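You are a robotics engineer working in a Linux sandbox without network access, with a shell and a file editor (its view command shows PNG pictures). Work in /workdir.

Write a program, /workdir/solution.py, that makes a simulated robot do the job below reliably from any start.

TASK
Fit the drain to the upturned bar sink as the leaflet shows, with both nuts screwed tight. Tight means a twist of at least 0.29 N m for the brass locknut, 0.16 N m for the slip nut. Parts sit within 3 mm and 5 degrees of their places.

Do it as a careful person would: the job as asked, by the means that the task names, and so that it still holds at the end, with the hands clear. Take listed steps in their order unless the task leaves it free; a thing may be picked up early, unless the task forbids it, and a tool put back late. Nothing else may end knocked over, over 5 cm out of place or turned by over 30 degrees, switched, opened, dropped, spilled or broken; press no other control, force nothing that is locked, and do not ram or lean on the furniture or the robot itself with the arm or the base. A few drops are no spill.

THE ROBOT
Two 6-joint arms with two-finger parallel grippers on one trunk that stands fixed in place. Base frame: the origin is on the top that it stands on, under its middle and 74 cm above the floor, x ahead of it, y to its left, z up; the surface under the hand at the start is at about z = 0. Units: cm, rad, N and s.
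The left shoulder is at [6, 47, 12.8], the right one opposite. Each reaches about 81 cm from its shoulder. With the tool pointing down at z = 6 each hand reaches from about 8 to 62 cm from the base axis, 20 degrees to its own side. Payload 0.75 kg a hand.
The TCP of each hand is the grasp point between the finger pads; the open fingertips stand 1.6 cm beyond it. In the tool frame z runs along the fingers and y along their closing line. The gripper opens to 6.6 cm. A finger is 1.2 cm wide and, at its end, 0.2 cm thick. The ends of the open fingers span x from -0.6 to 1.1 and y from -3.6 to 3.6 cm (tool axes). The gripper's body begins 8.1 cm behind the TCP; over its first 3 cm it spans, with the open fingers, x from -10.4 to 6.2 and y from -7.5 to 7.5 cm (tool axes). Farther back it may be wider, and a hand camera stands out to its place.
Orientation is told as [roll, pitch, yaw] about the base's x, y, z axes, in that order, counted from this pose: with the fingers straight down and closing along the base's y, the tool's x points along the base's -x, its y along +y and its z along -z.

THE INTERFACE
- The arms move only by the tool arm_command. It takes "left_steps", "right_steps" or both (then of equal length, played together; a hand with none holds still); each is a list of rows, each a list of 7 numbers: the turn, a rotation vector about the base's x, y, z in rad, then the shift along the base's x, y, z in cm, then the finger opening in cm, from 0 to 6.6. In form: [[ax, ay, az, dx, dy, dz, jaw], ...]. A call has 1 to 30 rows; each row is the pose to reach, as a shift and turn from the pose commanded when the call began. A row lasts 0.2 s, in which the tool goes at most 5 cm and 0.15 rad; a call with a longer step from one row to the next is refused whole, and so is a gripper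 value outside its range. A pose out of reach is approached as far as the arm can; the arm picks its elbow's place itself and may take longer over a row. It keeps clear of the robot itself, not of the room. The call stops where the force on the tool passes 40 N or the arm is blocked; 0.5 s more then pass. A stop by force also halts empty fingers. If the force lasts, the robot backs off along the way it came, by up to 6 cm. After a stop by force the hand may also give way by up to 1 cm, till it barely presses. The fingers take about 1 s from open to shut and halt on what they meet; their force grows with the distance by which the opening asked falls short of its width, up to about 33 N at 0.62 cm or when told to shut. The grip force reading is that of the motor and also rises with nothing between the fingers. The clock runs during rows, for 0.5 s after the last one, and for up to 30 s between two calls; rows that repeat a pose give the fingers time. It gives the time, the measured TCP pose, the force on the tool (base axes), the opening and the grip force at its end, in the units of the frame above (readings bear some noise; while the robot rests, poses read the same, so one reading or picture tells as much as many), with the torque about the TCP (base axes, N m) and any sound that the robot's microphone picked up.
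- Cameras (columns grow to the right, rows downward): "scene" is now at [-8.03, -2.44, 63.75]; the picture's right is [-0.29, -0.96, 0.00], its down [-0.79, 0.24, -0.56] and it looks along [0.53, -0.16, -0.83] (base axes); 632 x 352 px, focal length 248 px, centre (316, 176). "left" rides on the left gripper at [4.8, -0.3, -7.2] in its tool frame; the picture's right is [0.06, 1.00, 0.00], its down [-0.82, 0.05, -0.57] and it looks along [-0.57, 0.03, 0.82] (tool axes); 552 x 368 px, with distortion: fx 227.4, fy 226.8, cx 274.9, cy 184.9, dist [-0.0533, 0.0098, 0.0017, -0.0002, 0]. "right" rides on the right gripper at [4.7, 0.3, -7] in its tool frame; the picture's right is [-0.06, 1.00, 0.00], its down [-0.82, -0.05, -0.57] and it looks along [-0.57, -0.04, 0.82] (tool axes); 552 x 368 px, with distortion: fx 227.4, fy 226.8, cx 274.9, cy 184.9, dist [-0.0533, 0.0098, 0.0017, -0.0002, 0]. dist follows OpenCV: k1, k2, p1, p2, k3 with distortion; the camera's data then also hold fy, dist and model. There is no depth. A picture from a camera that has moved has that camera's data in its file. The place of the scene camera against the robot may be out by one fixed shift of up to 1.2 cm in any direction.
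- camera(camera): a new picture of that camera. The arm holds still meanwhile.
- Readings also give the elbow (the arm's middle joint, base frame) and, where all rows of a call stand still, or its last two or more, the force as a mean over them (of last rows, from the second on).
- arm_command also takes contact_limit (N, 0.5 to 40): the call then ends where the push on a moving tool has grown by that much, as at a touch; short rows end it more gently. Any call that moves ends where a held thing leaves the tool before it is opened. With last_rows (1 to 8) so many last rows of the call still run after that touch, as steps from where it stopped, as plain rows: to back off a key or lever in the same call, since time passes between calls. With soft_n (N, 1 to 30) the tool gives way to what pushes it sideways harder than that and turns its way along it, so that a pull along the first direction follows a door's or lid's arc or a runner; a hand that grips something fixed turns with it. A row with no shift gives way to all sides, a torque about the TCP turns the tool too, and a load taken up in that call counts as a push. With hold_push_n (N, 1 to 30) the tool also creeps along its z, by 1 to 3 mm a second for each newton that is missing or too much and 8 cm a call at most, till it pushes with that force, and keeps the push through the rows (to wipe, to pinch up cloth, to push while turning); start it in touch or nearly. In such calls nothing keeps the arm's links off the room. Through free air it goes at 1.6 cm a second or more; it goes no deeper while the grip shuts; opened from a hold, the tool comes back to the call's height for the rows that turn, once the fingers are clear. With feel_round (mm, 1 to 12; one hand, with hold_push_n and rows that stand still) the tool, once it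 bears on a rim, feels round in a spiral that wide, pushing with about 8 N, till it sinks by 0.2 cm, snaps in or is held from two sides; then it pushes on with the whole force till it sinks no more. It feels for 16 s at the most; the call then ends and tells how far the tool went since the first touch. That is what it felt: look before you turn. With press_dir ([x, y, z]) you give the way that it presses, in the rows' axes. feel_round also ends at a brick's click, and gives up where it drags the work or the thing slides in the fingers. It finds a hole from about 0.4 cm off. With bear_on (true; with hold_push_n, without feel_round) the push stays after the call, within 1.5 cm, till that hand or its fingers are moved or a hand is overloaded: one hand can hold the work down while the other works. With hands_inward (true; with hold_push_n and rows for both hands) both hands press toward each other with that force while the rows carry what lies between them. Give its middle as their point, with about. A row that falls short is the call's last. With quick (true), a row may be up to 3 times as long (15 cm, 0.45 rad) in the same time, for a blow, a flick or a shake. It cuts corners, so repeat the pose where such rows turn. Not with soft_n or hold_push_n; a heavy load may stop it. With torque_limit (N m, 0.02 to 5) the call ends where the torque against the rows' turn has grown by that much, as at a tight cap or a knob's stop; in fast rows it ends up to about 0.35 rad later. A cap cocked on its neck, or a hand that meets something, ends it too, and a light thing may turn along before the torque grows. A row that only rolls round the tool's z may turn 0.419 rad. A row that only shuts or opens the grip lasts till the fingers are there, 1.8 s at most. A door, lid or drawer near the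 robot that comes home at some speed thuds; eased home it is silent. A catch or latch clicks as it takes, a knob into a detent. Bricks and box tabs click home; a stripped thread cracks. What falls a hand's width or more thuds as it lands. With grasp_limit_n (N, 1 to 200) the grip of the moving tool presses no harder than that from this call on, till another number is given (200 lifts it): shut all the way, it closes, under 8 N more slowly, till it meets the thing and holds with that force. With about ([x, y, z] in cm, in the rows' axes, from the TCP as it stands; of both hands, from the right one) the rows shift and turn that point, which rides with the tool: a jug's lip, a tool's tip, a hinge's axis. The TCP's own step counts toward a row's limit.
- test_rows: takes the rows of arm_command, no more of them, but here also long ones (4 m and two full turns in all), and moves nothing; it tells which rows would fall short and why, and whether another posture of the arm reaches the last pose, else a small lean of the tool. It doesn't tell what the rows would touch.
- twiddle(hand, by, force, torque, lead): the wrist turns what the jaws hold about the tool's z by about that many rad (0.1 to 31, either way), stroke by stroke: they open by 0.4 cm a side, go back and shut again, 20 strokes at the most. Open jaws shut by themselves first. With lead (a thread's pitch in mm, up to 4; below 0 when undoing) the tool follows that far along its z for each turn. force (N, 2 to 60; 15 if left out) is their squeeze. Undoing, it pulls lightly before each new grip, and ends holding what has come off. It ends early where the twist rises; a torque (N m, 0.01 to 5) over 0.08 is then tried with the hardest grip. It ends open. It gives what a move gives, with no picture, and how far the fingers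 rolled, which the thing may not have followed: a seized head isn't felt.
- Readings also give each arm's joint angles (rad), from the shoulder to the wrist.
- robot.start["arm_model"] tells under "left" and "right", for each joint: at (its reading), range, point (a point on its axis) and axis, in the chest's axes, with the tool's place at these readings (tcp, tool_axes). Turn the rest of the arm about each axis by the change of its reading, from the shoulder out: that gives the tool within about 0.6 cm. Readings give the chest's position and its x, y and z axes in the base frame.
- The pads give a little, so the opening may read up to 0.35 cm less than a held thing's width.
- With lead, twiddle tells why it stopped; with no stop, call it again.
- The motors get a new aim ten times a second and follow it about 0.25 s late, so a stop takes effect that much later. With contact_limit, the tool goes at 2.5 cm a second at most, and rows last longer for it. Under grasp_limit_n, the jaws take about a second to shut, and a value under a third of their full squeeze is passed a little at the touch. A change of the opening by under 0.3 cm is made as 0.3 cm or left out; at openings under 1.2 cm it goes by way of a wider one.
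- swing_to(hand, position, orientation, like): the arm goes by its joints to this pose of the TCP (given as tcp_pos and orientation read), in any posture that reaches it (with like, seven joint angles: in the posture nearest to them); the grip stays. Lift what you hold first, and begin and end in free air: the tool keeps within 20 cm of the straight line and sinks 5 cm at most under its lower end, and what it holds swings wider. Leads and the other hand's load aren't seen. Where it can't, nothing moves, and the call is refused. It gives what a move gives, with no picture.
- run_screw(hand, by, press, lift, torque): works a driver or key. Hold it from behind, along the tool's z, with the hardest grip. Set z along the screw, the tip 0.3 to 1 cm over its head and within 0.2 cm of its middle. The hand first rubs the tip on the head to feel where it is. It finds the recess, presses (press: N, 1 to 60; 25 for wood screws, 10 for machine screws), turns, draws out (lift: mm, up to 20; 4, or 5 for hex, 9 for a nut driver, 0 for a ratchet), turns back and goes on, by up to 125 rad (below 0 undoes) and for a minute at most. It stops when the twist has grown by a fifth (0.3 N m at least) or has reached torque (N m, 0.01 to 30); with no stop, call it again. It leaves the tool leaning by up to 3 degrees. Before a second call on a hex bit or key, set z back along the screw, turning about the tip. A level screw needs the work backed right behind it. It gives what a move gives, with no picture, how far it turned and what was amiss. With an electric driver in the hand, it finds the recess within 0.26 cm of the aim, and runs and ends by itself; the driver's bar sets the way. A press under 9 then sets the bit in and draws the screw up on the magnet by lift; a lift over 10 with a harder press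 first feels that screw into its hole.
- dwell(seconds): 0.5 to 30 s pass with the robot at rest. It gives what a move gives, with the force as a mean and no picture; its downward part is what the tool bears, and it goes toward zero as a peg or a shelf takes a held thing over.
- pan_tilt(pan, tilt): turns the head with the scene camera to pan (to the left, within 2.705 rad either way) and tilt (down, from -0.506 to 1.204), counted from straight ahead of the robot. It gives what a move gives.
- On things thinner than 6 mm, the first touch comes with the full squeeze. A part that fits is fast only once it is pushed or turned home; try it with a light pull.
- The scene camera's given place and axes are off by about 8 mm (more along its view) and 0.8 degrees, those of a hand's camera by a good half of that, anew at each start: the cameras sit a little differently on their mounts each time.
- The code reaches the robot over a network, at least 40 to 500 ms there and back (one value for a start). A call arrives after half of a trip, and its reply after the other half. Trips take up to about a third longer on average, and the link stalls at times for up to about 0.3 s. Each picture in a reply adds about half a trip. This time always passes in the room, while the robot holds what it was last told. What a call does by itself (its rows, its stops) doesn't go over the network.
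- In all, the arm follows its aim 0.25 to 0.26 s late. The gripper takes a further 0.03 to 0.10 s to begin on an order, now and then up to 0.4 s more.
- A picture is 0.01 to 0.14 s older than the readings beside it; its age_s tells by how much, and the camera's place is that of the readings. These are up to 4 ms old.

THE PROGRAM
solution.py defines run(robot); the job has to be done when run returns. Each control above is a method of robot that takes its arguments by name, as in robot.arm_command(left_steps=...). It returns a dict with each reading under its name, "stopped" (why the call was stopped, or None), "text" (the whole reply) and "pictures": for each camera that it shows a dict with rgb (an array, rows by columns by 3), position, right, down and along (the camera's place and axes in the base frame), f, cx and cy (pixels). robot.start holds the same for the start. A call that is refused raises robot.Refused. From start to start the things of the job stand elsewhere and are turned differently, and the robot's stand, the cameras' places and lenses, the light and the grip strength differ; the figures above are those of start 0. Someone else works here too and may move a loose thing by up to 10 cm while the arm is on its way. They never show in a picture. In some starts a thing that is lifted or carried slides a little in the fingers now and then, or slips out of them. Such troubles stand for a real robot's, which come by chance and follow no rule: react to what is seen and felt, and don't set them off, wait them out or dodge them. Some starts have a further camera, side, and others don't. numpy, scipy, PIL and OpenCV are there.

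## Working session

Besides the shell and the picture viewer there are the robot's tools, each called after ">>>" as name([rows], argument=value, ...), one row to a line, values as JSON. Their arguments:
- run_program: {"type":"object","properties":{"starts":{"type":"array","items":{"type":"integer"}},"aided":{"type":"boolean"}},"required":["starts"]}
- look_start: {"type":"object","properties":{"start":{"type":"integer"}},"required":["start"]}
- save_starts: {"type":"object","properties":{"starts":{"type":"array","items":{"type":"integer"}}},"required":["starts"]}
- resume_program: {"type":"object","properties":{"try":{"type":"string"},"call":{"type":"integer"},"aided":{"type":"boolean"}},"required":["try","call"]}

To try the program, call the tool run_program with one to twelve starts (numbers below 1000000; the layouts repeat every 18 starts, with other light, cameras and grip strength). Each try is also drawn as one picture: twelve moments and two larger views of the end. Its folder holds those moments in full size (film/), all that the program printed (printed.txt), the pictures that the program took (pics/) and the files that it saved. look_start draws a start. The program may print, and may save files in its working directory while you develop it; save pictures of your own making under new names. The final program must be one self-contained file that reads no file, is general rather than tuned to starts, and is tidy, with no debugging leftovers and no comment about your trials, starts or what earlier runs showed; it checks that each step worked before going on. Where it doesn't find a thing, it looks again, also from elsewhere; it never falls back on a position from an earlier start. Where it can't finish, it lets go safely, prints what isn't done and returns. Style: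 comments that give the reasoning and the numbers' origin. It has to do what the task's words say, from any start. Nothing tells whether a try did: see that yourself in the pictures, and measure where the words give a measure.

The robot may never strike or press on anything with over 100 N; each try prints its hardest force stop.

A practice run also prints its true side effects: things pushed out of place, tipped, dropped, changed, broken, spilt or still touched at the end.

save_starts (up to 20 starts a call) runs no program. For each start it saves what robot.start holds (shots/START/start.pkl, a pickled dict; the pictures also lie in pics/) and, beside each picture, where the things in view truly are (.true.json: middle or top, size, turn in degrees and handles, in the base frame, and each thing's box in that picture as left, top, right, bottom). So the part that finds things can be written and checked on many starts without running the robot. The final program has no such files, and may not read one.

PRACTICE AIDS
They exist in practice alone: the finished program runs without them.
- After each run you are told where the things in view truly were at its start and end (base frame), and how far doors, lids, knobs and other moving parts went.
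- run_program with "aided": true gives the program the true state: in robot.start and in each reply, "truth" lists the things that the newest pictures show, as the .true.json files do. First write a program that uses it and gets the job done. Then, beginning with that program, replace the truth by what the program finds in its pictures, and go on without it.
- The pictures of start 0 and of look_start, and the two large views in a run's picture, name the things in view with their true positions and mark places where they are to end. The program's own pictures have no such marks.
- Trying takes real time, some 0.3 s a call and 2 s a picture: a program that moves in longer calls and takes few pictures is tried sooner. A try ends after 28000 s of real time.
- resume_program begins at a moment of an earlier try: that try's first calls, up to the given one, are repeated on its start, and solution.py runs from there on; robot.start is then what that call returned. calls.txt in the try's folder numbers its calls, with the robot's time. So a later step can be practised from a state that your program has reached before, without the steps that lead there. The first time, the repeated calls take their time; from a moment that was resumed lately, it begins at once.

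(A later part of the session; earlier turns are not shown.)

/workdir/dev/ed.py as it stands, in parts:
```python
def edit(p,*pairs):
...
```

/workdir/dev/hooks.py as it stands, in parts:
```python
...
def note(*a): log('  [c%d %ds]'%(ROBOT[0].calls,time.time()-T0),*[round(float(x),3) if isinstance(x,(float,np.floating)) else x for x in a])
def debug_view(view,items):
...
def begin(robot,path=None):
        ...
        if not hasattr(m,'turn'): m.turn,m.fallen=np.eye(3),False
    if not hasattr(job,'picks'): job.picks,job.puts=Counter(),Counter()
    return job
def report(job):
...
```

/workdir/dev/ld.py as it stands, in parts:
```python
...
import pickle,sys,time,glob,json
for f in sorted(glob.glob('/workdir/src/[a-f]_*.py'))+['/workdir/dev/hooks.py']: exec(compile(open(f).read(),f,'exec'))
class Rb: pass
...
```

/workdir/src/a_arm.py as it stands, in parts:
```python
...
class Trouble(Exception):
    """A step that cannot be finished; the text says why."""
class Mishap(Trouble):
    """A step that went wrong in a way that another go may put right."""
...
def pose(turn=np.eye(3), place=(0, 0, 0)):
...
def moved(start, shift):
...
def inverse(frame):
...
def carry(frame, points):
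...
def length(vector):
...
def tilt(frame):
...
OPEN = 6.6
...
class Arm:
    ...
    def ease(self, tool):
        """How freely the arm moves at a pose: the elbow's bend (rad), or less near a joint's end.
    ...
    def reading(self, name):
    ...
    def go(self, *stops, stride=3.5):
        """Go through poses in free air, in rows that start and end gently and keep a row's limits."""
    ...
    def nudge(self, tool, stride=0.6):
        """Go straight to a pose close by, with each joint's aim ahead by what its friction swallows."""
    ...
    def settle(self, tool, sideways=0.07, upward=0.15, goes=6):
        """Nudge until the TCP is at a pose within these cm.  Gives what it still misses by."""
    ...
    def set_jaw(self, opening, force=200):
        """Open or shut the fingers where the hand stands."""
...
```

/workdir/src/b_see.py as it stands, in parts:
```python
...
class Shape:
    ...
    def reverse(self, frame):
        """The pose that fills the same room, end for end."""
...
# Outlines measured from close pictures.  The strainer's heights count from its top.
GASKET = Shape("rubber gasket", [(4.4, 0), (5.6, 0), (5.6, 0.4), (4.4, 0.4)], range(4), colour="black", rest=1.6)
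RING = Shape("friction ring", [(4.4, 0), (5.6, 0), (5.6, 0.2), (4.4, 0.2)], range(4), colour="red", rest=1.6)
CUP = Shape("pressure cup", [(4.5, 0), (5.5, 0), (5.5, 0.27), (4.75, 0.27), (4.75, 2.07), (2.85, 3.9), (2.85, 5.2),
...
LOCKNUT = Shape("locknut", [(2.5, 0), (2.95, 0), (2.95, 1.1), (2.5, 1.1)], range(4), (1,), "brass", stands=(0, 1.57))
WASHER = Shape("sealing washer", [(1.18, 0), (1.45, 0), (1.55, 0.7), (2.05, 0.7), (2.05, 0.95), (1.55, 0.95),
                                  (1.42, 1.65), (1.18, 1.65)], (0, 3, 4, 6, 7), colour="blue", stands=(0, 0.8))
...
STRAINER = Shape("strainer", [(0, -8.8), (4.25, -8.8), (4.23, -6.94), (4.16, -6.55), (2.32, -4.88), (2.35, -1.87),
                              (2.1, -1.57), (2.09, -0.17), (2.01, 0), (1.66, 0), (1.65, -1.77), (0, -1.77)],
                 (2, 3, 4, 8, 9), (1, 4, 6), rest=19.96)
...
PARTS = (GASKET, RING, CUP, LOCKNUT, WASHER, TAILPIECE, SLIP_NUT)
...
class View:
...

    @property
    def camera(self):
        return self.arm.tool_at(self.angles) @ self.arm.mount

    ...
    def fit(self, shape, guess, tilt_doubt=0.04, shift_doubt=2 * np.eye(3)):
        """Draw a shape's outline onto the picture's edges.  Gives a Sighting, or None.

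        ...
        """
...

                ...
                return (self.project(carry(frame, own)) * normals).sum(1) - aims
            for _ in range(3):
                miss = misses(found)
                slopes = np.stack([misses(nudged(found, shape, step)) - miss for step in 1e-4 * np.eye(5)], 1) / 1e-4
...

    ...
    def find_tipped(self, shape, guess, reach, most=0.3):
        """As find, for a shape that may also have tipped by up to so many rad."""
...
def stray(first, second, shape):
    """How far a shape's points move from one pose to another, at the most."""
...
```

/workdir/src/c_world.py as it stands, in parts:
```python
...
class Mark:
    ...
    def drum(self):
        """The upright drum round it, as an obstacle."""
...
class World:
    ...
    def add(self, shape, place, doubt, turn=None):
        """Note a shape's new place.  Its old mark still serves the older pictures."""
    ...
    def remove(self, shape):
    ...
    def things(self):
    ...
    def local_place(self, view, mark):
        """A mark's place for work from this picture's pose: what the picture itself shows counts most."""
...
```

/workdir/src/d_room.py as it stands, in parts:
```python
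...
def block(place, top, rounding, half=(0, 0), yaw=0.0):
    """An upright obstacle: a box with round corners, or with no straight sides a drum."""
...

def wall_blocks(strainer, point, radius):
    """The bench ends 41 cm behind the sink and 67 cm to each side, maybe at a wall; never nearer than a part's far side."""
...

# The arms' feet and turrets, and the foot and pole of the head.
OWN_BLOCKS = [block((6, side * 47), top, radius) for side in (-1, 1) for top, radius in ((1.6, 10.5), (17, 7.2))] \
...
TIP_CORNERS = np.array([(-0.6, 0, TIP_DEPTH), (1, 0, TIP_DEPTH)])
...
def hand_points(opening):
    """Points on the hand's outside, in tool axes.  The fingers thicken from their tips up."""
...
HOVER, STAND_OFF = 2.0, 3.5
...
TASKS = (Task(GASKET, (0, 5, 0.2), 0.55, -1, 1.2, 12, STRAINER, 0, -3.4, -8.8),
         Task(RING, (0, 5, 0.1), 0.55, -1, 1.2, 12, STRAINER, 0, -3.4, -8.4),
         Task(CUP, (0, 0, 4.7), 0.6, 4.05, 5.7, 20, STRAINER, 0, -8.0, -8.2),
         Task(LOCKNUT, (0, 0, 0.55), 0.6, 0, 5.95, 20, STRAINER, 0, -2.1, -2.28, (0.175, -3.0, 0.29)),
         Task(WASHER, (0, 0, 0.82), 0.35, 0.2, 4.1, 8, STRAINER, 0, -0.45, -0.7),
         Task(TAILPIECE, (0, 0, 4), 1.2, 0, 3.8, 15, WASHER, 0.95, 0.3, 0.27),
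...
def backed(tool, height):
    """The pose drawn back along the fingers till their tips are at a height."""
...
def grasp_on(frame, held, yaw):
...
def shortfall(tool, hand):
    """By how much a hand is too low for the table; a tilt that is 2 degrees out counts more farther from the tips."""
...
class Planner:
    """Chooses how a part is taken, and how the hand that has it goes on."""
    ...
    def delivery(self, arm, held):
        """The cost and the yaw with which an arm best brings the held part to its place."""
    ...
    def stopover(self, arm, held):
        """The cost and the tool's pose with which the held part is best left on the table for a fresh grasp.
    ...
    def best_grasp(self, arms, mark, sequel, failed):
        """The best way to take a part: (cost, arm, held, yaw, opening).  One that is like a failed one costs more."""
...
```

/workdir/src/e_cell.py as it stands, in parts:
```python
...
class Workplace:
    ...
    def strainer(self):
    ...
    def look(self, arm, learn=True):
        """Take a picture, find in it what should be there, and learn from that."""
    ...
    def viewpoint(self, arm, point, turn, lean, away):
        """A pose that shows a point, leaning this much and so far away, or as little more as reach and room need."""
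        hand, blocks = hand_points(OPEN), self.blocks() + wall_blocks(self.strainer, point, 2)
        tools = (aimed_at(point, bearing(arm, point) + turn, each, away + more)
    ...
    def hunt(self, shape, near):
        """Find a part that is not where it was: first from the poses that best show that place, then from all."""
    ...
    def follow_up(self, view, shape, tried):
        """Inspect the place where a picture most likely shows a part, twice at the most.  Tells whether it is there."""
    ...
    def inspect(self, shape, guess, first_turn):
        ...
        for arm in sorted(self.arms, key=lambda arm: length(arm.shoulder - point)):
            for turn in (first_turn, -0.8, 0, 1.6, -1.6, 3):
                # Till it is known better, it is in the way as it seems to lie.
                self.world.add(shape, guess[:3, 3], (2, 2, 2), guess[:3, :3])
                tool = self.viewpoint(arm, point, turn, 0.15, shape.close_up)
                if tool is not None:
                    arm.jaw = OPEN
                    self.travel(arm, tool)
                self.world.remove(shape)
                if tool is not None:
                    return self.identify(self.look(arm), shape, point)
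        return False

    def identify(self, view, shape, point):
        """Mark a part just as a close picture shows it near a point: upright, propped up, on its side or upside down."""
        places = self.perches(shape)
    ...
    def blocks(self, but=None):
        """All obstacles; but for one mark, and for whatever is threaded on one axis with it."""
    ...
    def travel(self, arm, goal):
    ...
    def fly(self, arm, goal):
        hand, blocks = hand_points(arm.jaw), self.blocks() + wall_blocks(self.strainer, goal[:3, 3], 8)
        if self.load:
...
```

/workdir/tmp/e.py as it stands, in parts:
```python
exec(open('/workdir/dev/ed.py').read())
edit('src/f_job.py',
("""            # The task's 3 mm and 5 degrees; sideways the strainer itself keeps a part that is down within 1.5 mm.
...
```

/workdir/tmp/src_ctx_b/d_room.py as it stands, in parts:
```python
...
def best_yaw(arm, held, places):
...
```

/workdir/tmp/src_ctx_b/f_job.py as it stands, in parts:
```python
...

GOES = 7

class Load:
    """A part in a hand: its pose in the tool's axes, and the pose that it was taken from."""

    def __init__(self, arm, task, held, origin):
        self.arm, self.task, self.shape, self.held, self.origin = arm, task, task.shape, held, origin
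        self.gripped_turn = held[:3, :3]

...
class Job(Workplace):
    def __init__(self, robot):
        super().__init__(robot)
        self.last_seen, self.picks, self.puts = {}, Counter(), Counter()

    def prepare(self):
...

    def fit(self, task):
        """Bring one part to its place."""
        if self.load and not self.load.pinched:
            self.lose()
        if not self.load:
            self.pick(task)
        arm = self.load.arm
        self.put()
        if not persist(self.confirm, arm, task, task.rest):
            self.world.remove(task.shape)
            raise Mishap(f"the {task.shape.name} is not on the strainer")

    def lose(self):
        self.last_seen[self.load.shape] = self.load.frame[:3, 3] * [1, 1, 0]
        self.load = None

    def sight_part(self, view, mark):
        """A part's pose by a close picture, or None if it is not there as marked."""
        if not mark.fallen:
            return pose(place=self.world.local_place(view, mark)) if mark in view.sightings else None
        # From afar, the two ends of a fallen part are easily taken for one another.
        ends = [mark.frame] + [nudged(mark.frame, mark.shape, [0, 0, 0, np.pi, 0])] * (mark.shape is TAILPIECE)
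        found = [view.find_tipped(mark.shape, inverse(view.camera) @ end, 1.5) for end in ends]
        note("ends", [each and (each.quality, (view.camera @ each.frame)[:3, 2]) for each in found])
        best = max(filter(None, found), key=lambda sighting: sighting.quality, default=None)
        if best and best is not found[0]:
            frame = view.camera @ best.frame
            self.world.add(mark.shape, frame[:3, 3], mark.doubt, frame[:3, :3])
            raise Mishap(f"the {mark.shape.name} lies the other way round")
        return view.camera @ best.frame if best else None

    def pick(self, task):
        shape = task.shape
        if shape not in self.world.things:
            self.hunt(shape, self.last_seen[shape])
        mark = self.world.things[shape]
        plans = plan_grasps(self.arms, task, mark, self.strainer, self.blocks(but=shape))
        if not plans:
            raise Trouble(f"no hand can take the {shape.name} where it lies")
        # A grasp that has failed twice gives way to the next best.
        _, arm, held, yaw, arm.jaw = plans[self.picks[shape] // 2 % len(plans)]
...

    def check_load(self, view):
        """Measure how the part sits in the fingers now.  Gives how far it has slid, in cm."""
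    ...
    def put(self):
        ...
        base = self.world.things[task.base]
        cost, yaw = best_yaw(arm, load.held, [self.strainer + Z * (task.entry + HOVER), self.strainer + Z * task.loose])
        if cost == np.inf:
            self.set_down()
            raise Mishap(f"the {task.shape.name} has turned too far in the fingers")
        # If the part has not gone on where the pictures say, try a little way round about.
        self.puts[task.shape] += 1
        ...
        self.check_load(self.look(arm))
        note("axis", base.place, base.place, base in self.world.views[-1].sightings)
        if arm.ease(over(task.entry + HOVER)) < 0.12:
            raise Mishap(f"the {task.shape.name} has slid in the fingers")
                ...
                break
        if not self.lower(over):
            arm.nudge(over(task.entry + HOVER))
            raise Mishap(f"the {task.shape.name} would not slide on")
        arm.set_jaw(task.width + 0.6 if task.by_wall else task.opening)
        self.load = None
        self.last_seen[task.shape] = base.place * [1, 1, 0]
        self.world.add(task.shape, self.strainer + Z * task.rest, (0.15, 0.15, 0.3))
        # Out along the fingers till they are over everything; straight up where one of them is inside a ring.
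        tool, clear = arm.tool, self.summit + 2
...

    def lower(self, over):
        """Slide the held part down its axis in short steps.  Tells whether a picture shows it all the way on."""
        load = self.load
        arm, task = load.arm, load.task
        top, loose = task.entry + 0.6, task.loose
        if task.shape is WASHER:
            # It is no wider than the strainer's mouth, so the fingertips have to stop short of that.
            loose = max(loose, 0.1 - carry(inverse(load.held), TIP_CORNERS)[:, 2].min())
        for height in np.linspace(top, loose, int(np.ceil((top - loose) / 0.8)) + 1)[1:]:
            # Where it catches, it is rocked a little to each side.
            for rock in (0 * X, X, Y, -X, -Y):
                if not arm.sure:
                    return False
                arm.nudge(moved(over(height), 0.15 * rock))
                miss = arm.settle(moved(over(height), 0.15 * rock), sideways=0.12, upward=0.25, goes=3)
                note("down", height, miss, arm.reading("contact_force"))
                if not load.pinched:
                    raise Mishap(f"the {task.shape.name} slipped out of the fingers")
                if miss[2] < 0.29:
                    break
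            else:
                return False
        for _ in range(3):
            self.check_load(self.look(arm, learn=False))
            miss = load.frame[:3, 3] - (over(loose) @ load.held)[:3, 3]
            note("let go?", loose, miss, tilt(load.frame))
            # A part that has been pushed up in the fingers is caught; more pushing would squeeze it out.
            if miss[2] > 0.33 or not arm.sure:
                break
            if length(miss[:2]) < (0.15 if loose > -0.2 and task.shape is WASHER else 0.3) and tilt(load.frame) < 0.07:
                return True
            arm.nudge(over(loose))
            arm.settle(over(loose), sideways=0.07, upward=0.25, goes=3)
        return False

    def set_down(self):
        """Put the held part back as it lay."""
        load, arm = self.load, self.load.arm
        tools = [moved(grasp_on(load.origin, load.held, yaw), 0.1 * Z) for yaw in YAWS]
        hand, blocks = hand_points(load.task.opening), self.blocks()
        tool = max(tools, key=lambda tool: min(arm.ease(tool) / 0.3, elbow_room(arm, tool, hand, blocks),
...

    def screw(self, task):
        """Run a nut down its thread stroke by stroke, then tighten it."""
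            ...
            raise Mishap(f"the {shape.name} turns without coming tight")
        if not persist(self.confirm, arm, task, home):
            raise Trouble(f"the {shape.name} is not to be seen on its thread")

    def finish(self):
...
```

```bash
cd /workdir; cat > /tmp/p2.py <<'E'
exec(open('/workdir/dev/ed.py').read())
edit('src/b_see.py',('''range(4),
                 (1,), "white", stands''','''range(4),
                 colour="white", stands'''))
edit('src/d_room.py',(('def wall_blocks(','# The arms\' feet and turrets'),''))
edit('src/e_cell.py',
('self.blocks() + wall_blocks(self.strainer, point, 2)','self.blocks() + self.walls(point, 2)'),
('self.blocks() + wall_blocks(self.strainer, goal[:3, 3], 8)','self.blocks() + self.walls(goal[:3, 3], 8)'),
('''    @property
    def summit''','''    def walls(self, point, radius):
        """The bench ends 41 cm behind the sink and 67 cm to each side, maybe at walls; those lie beyond any part."""
        if STRAINER not in self.world.things:
            return []
        back, side = np.maximum((41, 67), np.abs(point - self.strainer)[:2] + radius + 0.5) + 100
        return [block(self.strainer + shift, 200, 0, (100, 100)) for shift in (X * back, Y * side, -Y * side)]

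    @property
    def summit'''),
(('''            for turn in (first_turn, -0.8''','    def identify'),'''            # Till it is known better, it is in the way as it seems to lie.
            self.world.add(shape, guess[:3, 3], (2, 2, 2), guess[:3, :3])
            tools = (self.viewpoint(arm, point, turn, 0.15, shape.close_up) for turn in (first_turn, -0.8, 0, 1.6, -1.6, 3))
            tool = next((each for each in tools if each is not None), None)
            if tool is not None:
                arm.jaw = OPEN
                self.travel(arm, tool)
            self.world.remove(shape)
            if tool is not None:
                return self.identify(self.look(arm), shape, point)
        return False

'''))
edit('src/f_job.py',
('GOES = 7','GOES = 8'),
('''    """A part in a hand: its pose in the tool's axes, and the pose that it was taken from."""

    def __init__(self, arm, task, held, origin):
        self.arm, self.task, self.shape, self.held, self.origin = arm, task, task.shape, held, origin
''','''    """A part in a hand, and its pose in the tool's axes."""

    def __init__(self, arm, task, held):
        self.arm, self.task, self.shape, self.held = arm, task, task.shape, held
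'''),
('''        self.last_seen, self.picks, self.puts = {}, Counter(), Counter()
''','''        self.last_seen, self.failed, self.puts = {}, {shape: [] for shape in PARTS}, Counter()
'''),
(('    def fit(self, task):','    def check_load'),'''    def fit(self, task):
        """Bring one part to its place."""
        shape = task.shape
        if self.load and not self.load.pinched:
            self.lose()
        if not self.load:
            self.pick(task)
        arm = self.load.arm
        self.put()
        frame = persist(self.examine, arm, task, task.rest)
        if frame is None:
            self.world.remove(shape)
            raise Mishap(f"the {shape.name} is not on the strainer")
        if not self.seated(task, frame, task.rest):
            # The locknut looks the same from both sides, but upside down it slides past its thread.
            inverted = shape is LOCKNUT and frame[2, 3] < self.strainer[2] + task.rest - 0.45
            frame = shape.reverse(frame) if inverted else frame
            self.world.add(shape, frame[:3, 3], (1, 1, 1), frame[:3, :3])
            raise Mishap(f"the {shape.name} " + ("is upside down" if inverted else "does not sit in its place"))

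    def lose(self):
        self.last_seen[self.load.shape] = self.load.frame[:3, 3] * [1, 1, 0]
        self.load = None

    def sight_part(self, view, mark):
        """A part's pose by a close picture, or None if it is not there as marked."""
        shape = mark.shape
        if mark in view.sightings:
            return pose(place=self.world.local_place(view, mark))
        # The two ends of a part that lies on its side are easily taken for one another.
        ends = [mark.frame] + [shape.reverse(mark.frame)] * (mark.fallen and shape.two_ended)
        found = [view.find_tipped(shape, inverse(view.camera) @ end, 1.0) for end in ends]
        note("ends", [each and (each.quality, (view.camera @ each.frame)[:3, 2]) for each in found])
        best = max(filter(None, found), key=lambda each: each.quality + 0.04 * (each is found[0]), default=None)
        if best is None:
            return None
        frame = view.camera @ best.frame
        if stray(mark.frame, frame, shape) > 1.2 or best is not found[0]:
            self.mark(shape, frame)
            raise Mishap(f"the {shape.name} does not lie as it seemed to")
        return frame

    def planner(self, task, mark=None):
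        walls = self.walls(mark.drum[:3], mark.drum[3]) if mark else self.walls(self.strainer, 0)
        return Planner(task, self.strainer, self.blocks(but=mark) + walls)

    def choose_grasp(self, task, mark):
        """A grasp with which the part can be put on; or else one with which it can be laid down in a better way."""
        planner, failed = self.planner(task, mark), self.failed[task.shape]
        cost, *grasp = planner.best_grasp(self.arms, mark, planner.delivery, failed)
        if cost > DETOUR + 1:
            other_cost, *other = planner.best_grasp(self.arms, mark, planner.stopover, failed)
            note("detour?", cost, other_cost)
            if other_cost + DETOUR < cost:
                return other
        if cost == np.inf:
            raise Trouble(f"no hand can take the {task.shape.name} where it lies")
        note("cost", cost)
        return grasp

    def pick(self, task):
        shape = task.shape
        if shape not in self.world.things:
            self.hunt(shape, self.last_seen[shape])
        mark = self.world.things[shape]
        arm, held, yaw, opening = self.choose_grasp(task, mark)
        note("plan", shape.name, mark.place, arm.side, np.arctan2(*inverse(held)[::2, 2] * [1, -1]), yaw, opening, tilt(mark.frame))
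        grasp, clear = grasp_on(mark.frame, held, yaw), mark.top + STAND_OFF
        # It counts as failed until the part is in the fingers.
        self.failed[shape].append(grasp[:3, :3])
        arm.jaw = opening
        self.travel(arm, backed(grasp, clear))
        view = self.look(arm)
        self.last_seen[shape] = mark.place.copy()
        frame = self.sight_part(view, mark)
        debug_view(view, [(shape, inverse(view.camera) @ (mark.frame if frame is None else frame))]) if frame is None or mark.fallen else None
        if frame is None:
            self.world.remove(shape)
            self.failed[shape].clear()
            self.follow_up(view, shape, [])
            raise Mishap(f"the {shape.name} is not where it was")
        grasp = grasp_on(frame, held, yaw)
        for tool, sideways, upward in ((backed(grasp, mark.top + 0.7), 0.07, 0.3), (grasp, 0.1, 0.1)):
            miss = arm.settle(tool, sideways, upward) if arm.nudge(tool) else np.ones(3)
            if length(miss[:2]) > 0.3 or abs(miss[2]) > upward + 0.25:
                note("miss", miss)
                arm.go(backed(grasp, clear), stride=1.5)
                arm.sure = False
                raise Mishap(f"the fingers did not get down to the {shape.name}")
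        arm.set_jaw(0, task.force)
        note("grip", shape.name, miss, arm.tool[:3, 3] - grasp[:3, 3], arm.reading("opening"), arm.reading("grasp_force"))
        self.world.remove(shape)
        load = Load(arm, task, held)
        if not load.pinched:
            arm.set_jaw(opening)
            arm.go(backed(grasp, clear), stride=1.5)
            raise Mishap(f"the fingers missed the {shape.name}")
        self.load = load
        self.failed[shape].clear()
        # Straight up if the arm can, since that is the way that brushes against nothing.
        lifted = moved(grasp, Z * (backed(grasp, clear) - grasp)[2, 3])
        arm.nudge(lifted if arm.ease(lifted) > 0.17 else backed(grasp, clear), stride=1.0)
        self.check_load(self.look(arm))

'''),
('''        cost, yaw = best_yaw(arm, load.held, [self.strainer + Z * (task.entry + HOVER), self.strainer + Z * task.loose])
        if cost == np.inf:
            self.set_down()
            raise Mishap(f"the {task.shape.name} has turned too far in the fingers")
''','''        cost, yaw = self.planner(task).delivery(arm, load.held)
        if cost == np.inf:
            self.set_down()
            raise Mishap(f"the {task.shape.name} had to be set down for a better grasp")
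'''),
('''        note("axis", base.place, base.place, base in self.world.views[-1].sightings)
''','''        note("axis", base.place, base in self.world.views[-1].sightings)
'''),
(('''        for _ in range(3):
            arm.nudge(over(task.entry + 0.6))''','''        arm.set_jaw(task.width + 0.6 if'''),'''        try:
            self.lower(over)
        except Mishap:
            # A part that slips out right over its place has most likely dropped into it.
            if load.pinched:
                arm.nudge(over(task.entry + HOVER))
                raise
'''),
(('    def lower(self, over):','    def screw(self'),'''    def lower(self, over):
        """Slide the held part down its axis in short steps, till a picture shows it all the way on."""
        load = self.load
        arm, task = load.arm, load.task
        top, loose = task.entry + 0.6, task.loose
        for _ in range(3):
            arm.nudge(over(top))
            arm.settle(over(top), upward=0.2)
            note("over", arm.tool[:3, 3] - over(top)[:3, 3])
            if self.check_load(self.look(arm, learn=False)) < 0.15:
                break
        if task.shape is WASHER:
            # It is no wider than the strainer's mouth, so the fingertips have to stop short of that.
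            loose = max(loose, 0.1 - carry(inverse(load.held), TIP_CORNERS)[:, 2].min())
        caught = Mishap(f"the {task.shape.name} would not slide on")
        for height in np.linspace(top, loose, int(np.ceil((top - loose) / 0.8)) + 1)[1:]:
            # Where it catches, it is rocked a little to each side.
            for rock in (0 * X, X, Y, -X, -Y):
                if not (arm.sure and load.pinched):
                    raise caught
                arm.nudge(moved(over(height), 0.15 * rock))
                miss = arm.settle(moved(over(height), 0.15 * rock), sideways=0.12, upward=0.25, goes=3)
                note("down", height, miss, arm.reading("contact_force"))
                if miss[2] < 0.29:
                    break
            else:
                raise caught
        for _ in range(3):
            self.check_load(self.look(arm, learn=False))
            miss = load.frame[:3, 3] - (over(loose) @ load.held)[:3, 3]
            note("let go?", loose, miss, tilt(load.frame))
            # A part that has been pushed up in the fingers is caught; more pushing would squeeze it out.
            if miss[2] > 0.33 or not arm.sure:
                break
            if length(miss[:2]) < (0.15 if loose > -0.2 and task.shape is WASHER else 0.3) and tilt(load.frame) < 0.07:
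                return
            arm.nudge(over(loose))
            arm.settle(over(loose), sideways=0.07, upward=0.25, goes=3)
        raise caught

    def set_down(self):
        """Leave the held part on a free spot of the table, as nearly upright as the hand can."""
        load, arm, shape = self.load, self.load.arm, self.load.shape
        cost, tool = self.planner(load.task).stopover(arm, load.held)
        note("stopover", cost, (tool @ load.held)[:3, 3], tilt(tool @ load.held), np.pi - tilt(tool))
        if cost == np.inf:
            raise Trouble(f"there is no way to set the {shape.name} down")
        frame, above = tool @ load.held, Z * (shape.top + shape.radius + 1)
        self.travel(arm, moved(tool, above))
        self.check_load(self.look(arm))
        tool = frame @ inverse(load.held)
        tool = moved(tool, Z * shortfall(tool, hand_points(load.task.opening)))
        if arm.nudge(tool, stride=1.0):
            arm.settle(tool, goes=3)
        arm.set_jaw(load.task.opening)
        self.lose()
        self.mark(shape, frame)
        arm.nudge(moved(tool, above), stride=1.0)

    def seated(self, task, frame, height):
        """The task's 3 mm and 5 degrees; sideways the strainer itself keeps a part that is down within 1.5 mm."""
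        miss = frame[:3, 3] - self.strainer - Z * height
        # The rings are seen from farther off, and the cup and the locknut will show that they lie flat.
        return length(miss[:2]) < 0.35 and abs(miss[2]) < (0.45 if task.by_wall else 0.27) and tilt(frame) < 0.07

    def examine(self, arm, task, height):
        """The pose of a part on the sink, or None; if it does not seem seated, it is looked at from other sides too."""
        shape, mark, best = task.shape, self.world.things[task.shape], (0, None)
        for turn, lean in ((0, 0.3), (0.5, 0.3), (-0.5, 0.3), (0, 0.7)):
            tool = self.viewpoint(arm, mark.place + Z * (shape.top if shape.top > 3 else 0), turn, lean, shape.close_up)
            if tool is None:
                continue
            arm.jaw = OPEN
            self.travel(arm, tool)
            view = self.look(arm)
            sighting = view.sightings.get(mark) or view.find_tipped(shape, inverse(view.camera) @ mark.frame, 0.9)
            debug_view(view, [(shape, sighting.frame if sighting else inverse(view.camera) @ mark.frame)])
            note("seat", shape.name, sighting and ((view.camera @ sighting.frame)[:3, 3] - self.strainer - Z * height, tilt(view.camera @ sighting.frame), sighting.quality, mark in view.sightings))
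            if sighting and self.seated(task, view.camera @ sighting.frame, height):
                return view.camera @ sighting.frame
            if sighting and sighting.quality > best[0]:
                best = sighting.quality, view.camera @ sighting.frame
        return best[1]

'''),
('''        if not persist(self.confirm, arm, task, home):
            raise Trouble(f"the {shape.name} is not to be seen on its thread")
''','''        frame = persist(self.examine, arm, task, home)
        if frame is None or not self.seated(task, frame, home):
            raise Trouble(f"the {shape.name} is tight, but is not seen at the end of its thread")
'''),
('GOES = 8\n','GOES = 8\n# What it costs to set a part down and take it again, in the planner\'s terms.\nDETOUR = 3\n'))
edit('dev/hooks.py',("    if not hasattr(job,'picks'): job.picks,job.puts=Counter(),Counter()\n","    if not hasattr(job,'failed'): job.failed={s:[] for s in PARTS}\n"))
E
python3 /tmp/p2.py; cat > dev/t39.py <<'E'
# plans for all parts at ck_0 of some runs
exec(open('/workdir/dev/ld.py').read())
import resource
for run in sys.argv[1:]:
    job=load(run+'/ck_0.pkl'); print(run)
    for task in TASKS:
        mark=job.world.things[task.shape]; t=time.time()
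        arm,held,yaw,op=job.choose_grasp(task,mark)
        print('     ',task.shape.name,arm.side,'lean %.2f yaw %.2f'%(np.arctan2(*inverse(held)[::2, 2] * [1, -1]),yaw),op,'%.1fs'%(time.time()-t), 'deliver',job.planner(task).delivery(arm,held))
        job.world.add(task.shape,job.strainer+Z*task.rest,(1,1,1))
E
python3 dev/t39.py 021_start72 021_start82 021_start86; grep -h " plan " runs/021_start72/log.txt runs/021_start82/log.txt runs/021_start86/log.txt
```

```text
021_start72
  [c65 4s] cost 1.509
      rubber gasket left lean 0.30 yaw -0.17 2.5999999999999996 4.8s deliver (np.float64(0.059535958968112715), np.float64(-0.4040165194750902))
  [c65 8s] cost 1.611
      friction ring left lean 0.40 yaw -0.17 2.5999999999999996 3.3s deliver (np.float64(1.262177448353619e-30), np.float64(-1.1021482202728212))
  [c65 8s] cost 0.153
      pressure cup right lean 0.20 yaw 1.05 6.6 0.8s deliver (np.float64(1.262177448353619e-30), np.float64(1.0135769229649978))
  [c65 9s] cost 0.143
      locknut right lean 0.00 yaw 0.52 6.6 0.7s deliver (np.float64(0.04207290987106197), np.float64(1.0135769229649978))
  [c65 10s] cost 0.425
      sealing washer right lean -0.20 yaw 0.70 5.5 1.0s deliver (np.float64(0.30461741978670664), np.float64(2.7589061749593253))
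  [c65 11s] cost 0.12
      tailpiece right lean 0.20 yaw -0.00 5.199999999999999 0.8s deliver (np.float64(1.262177448353619e-30), np.float64(1.0135769229649978))
  [c65 11s] cost 1.254
      slip nut left lean 0.60 yaw 0.17 6.6 0.4s deliver (np.float64(0.06365459947955131), np.float64(-1.1021482202728212))
021_start82
  [c65 18s] cost 1.263
      rubber gasket left lean 0.10 yaw -0.00 2.5999999999999996 7.0s deliver (np.float64(0.048738787165872766), np.float64(-0.3616375866403887))
  [c65 22s] cost 1.5
      friction ring left lean 0.00 yaw -3.14 2.5999999999999996 3.3s deliver (np.float64(0.11093260172114688), np.float64(-0.01257173624152319))
  [c65 22s] cost 0.391
      pressure cup right lean 0.30 yaw 0.70 6.6 0.5s deliver (np.float64(0.11941166844672989), np.float64(1.0609475783134885))
  [c65 23s] cost 0.333
      locknut right lean 0.20 yaw 0.52 6.6 0.5s deliver (np.float64(0.055341452051359555), np.float64(1.0609475783134885))
  [c65 24s] cost 0.273
      sealing washer right lean 0.20 yaw 2.44 5.5 0.9s deliver (np.float64(0.07678898815043489), np.float64(1.0609475783134885))
  [c65 24s] cost 0.356
      tailpiece right lean 0.30 yaw -0.00 5.199999999999999 0.5s deliver (np.float64(0.08509304274831743), np.float64(1.0609475783134885))
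  [c65 25s] cost 0.828
      slip nut left lean 0.50 yaw -0.87 6.6 0.4s deliver (np.float64(1.262177448353619e-30), np.float64(-1.0597692874381197))
021_start86
  [c65 30s] cost 1.181
      rubber gasket left lean 0.00 yaw -0.00 2.5999999999999996 5.0s deliver (np.float64(0.048738787165872766), np.float64(-0.44954099795577696))
  [c65 32s] cost 1.471
      friction ring left lean 0.30 yaw -0.00 2.5999999999999996 2.5s deliver (np.float64(1.262177448353619e-30), np.float64(-1.147672698753508))
  [c65 33s] cost 0.272
      pressure cup right lean 0.30 yaw 0.70 6.6 0.5s deliver (np.float64(1.262177448353619e-30), np.float64(1.1481225117134244))
  [c65 33s] cost 0.244
      locknut right lean 0.10 yaw 0.70 6.6 0.7s deliver (np.float64(0.07603104132775523), np.float64(1.1481225117134244))
  [c65 35s] cost 0.216
      sealing washer right lean 0.20 yaw 0.35 5.5 1.2s deliver (np.float64(1.262177448353619e-30), np.float64(1.1481225117134244))
  [c65 35s] cost 0.26
      tailpiece right lean 0.20 yaw 0.17 5.199999999999999 0.6s deliver (np.float64(0.14033069042801563), np.float64(1.1481225117134244))
  [c65 36s] cost 0.622
      slip nut left lean 0.40 yaw 1.40 6.6 0.5s deliver (np.float64(1.262177448353619e-30), np.float64(-1.147672698753508))
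  [c65 250s] plan tailpiece [ 38.811 -48.694   0.003] right 0.121 0.2 -0.0 5.2 False
  [c82 305s] plan rubber gasket [26.672 22.639  1.585] left 1.509 0.3 -0.175 2.6 False
  [c109 388s] plan friction ring [41.591 22.667  1.62 ] left 1.611 0.4 -0.175 2.6 False
  [c145 478s] plan pressure cup [ 43.394 -35.084  -0.016] right 0.153 0.2 1.047 6.6 False
  [c174 567s] plan locknut [ 29.855 -33.603  -0.006] right 0.03 0.1 0.524 6.6 False
  [c282 880s] plan sealing washer [ 17.669 -35.622   0.009] right 0.425 -0.2 0.698 5.5 False
  [c308 956s] plan tailpiece [ 44.514 -48.699   2.038] right 0.531 1.2 0.175 5.2 True
  [c310 966s] plan tailpiece [ 36.876 -48.544   2.158] right 5.944 1.2 -0.0 5.2 True
  [c339 1049s] plan slip nut [34.324 33.949 -0.001] left 1.251 0.6 0.175 6.6 False
  [c65 226s] plan tailpiece [ 41.89  -45.394   0.004] right 0.356 0.3 -0.0 5.2 False
  [c85 286s] plan rubber gasket [26.767 27.579  1.577] left 1.262 0.1 -0.0 2.6 False
  [c135 405s] plan friction ring [41.769 27.54   1.617] left 1.499 0.0 -3.142 2.6 False
  [c167 487s] plan pressure cup [ 50.821 -22.197  -0.008] right 0.388 0.3 0.698 6.6 False
  [c210 591s] plan locknut [ 31.283 -31.705  -0.007] right 0.167 0.2 0.524 6.6 False
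  [c374 1125s] plan sealing washer [ 14.447 -23.813   0.014] right 0.271 0.2 2.443 5.5 False
  [c403 1192s] plan tailpiece [ 48.263 -44.069   2.046] right 0.607 1.2 0.175 5.2 True
  [c405 1200s] plan tailpiece [ 40.747 -44.716   2.168] right 11.86 1.2 -0.175 5.2 True
  [c438 1265s] plan slip nut [39.119 40.587  0.014] left 0.828 0.5 -0.873 6.6 False
  [c65 241s] plan tailpiece [ 31.927 -42.346   0.006] right 0.26 0.2 0.175 5.2 False
  [c85 298s] plan rubber gasket [21.528 27.543  1.576] left 1.181 0.0 -0.0 2.6 False
  [c113 381s] plan friction ring [36.489 27.611  1.625] left 1.472 0.3 -0.0 2.6 False
  [c145 464s] plan pressure cup [ 45.806 -23.037  -0.011] right 0.272 0.3 0.698 6.6 False
  [c179 549s] plan locknut [ 23.577 -24.532  -0.014] right 0.109 0.1 0.698 6.6 False
  [c290 887s] plan sealing washer [  1.469 -23.633   0.013] right 0.233 0.2 0.175 5.5 False
  [c319 969s] plan tailpiece [ 38.465 -42.04    2.019] right 0.58 1.1 -0.175 5.2 True
  [c322 981s] plan tailpiece [ 31.015 -43.061   2.16 ] right 4.86 1.2 -0.175 5.2 True
  [c348 1060s] plan slip nut [25.572 46.983  0.001] left 0.623 0.4 1.396 6.6 False
```

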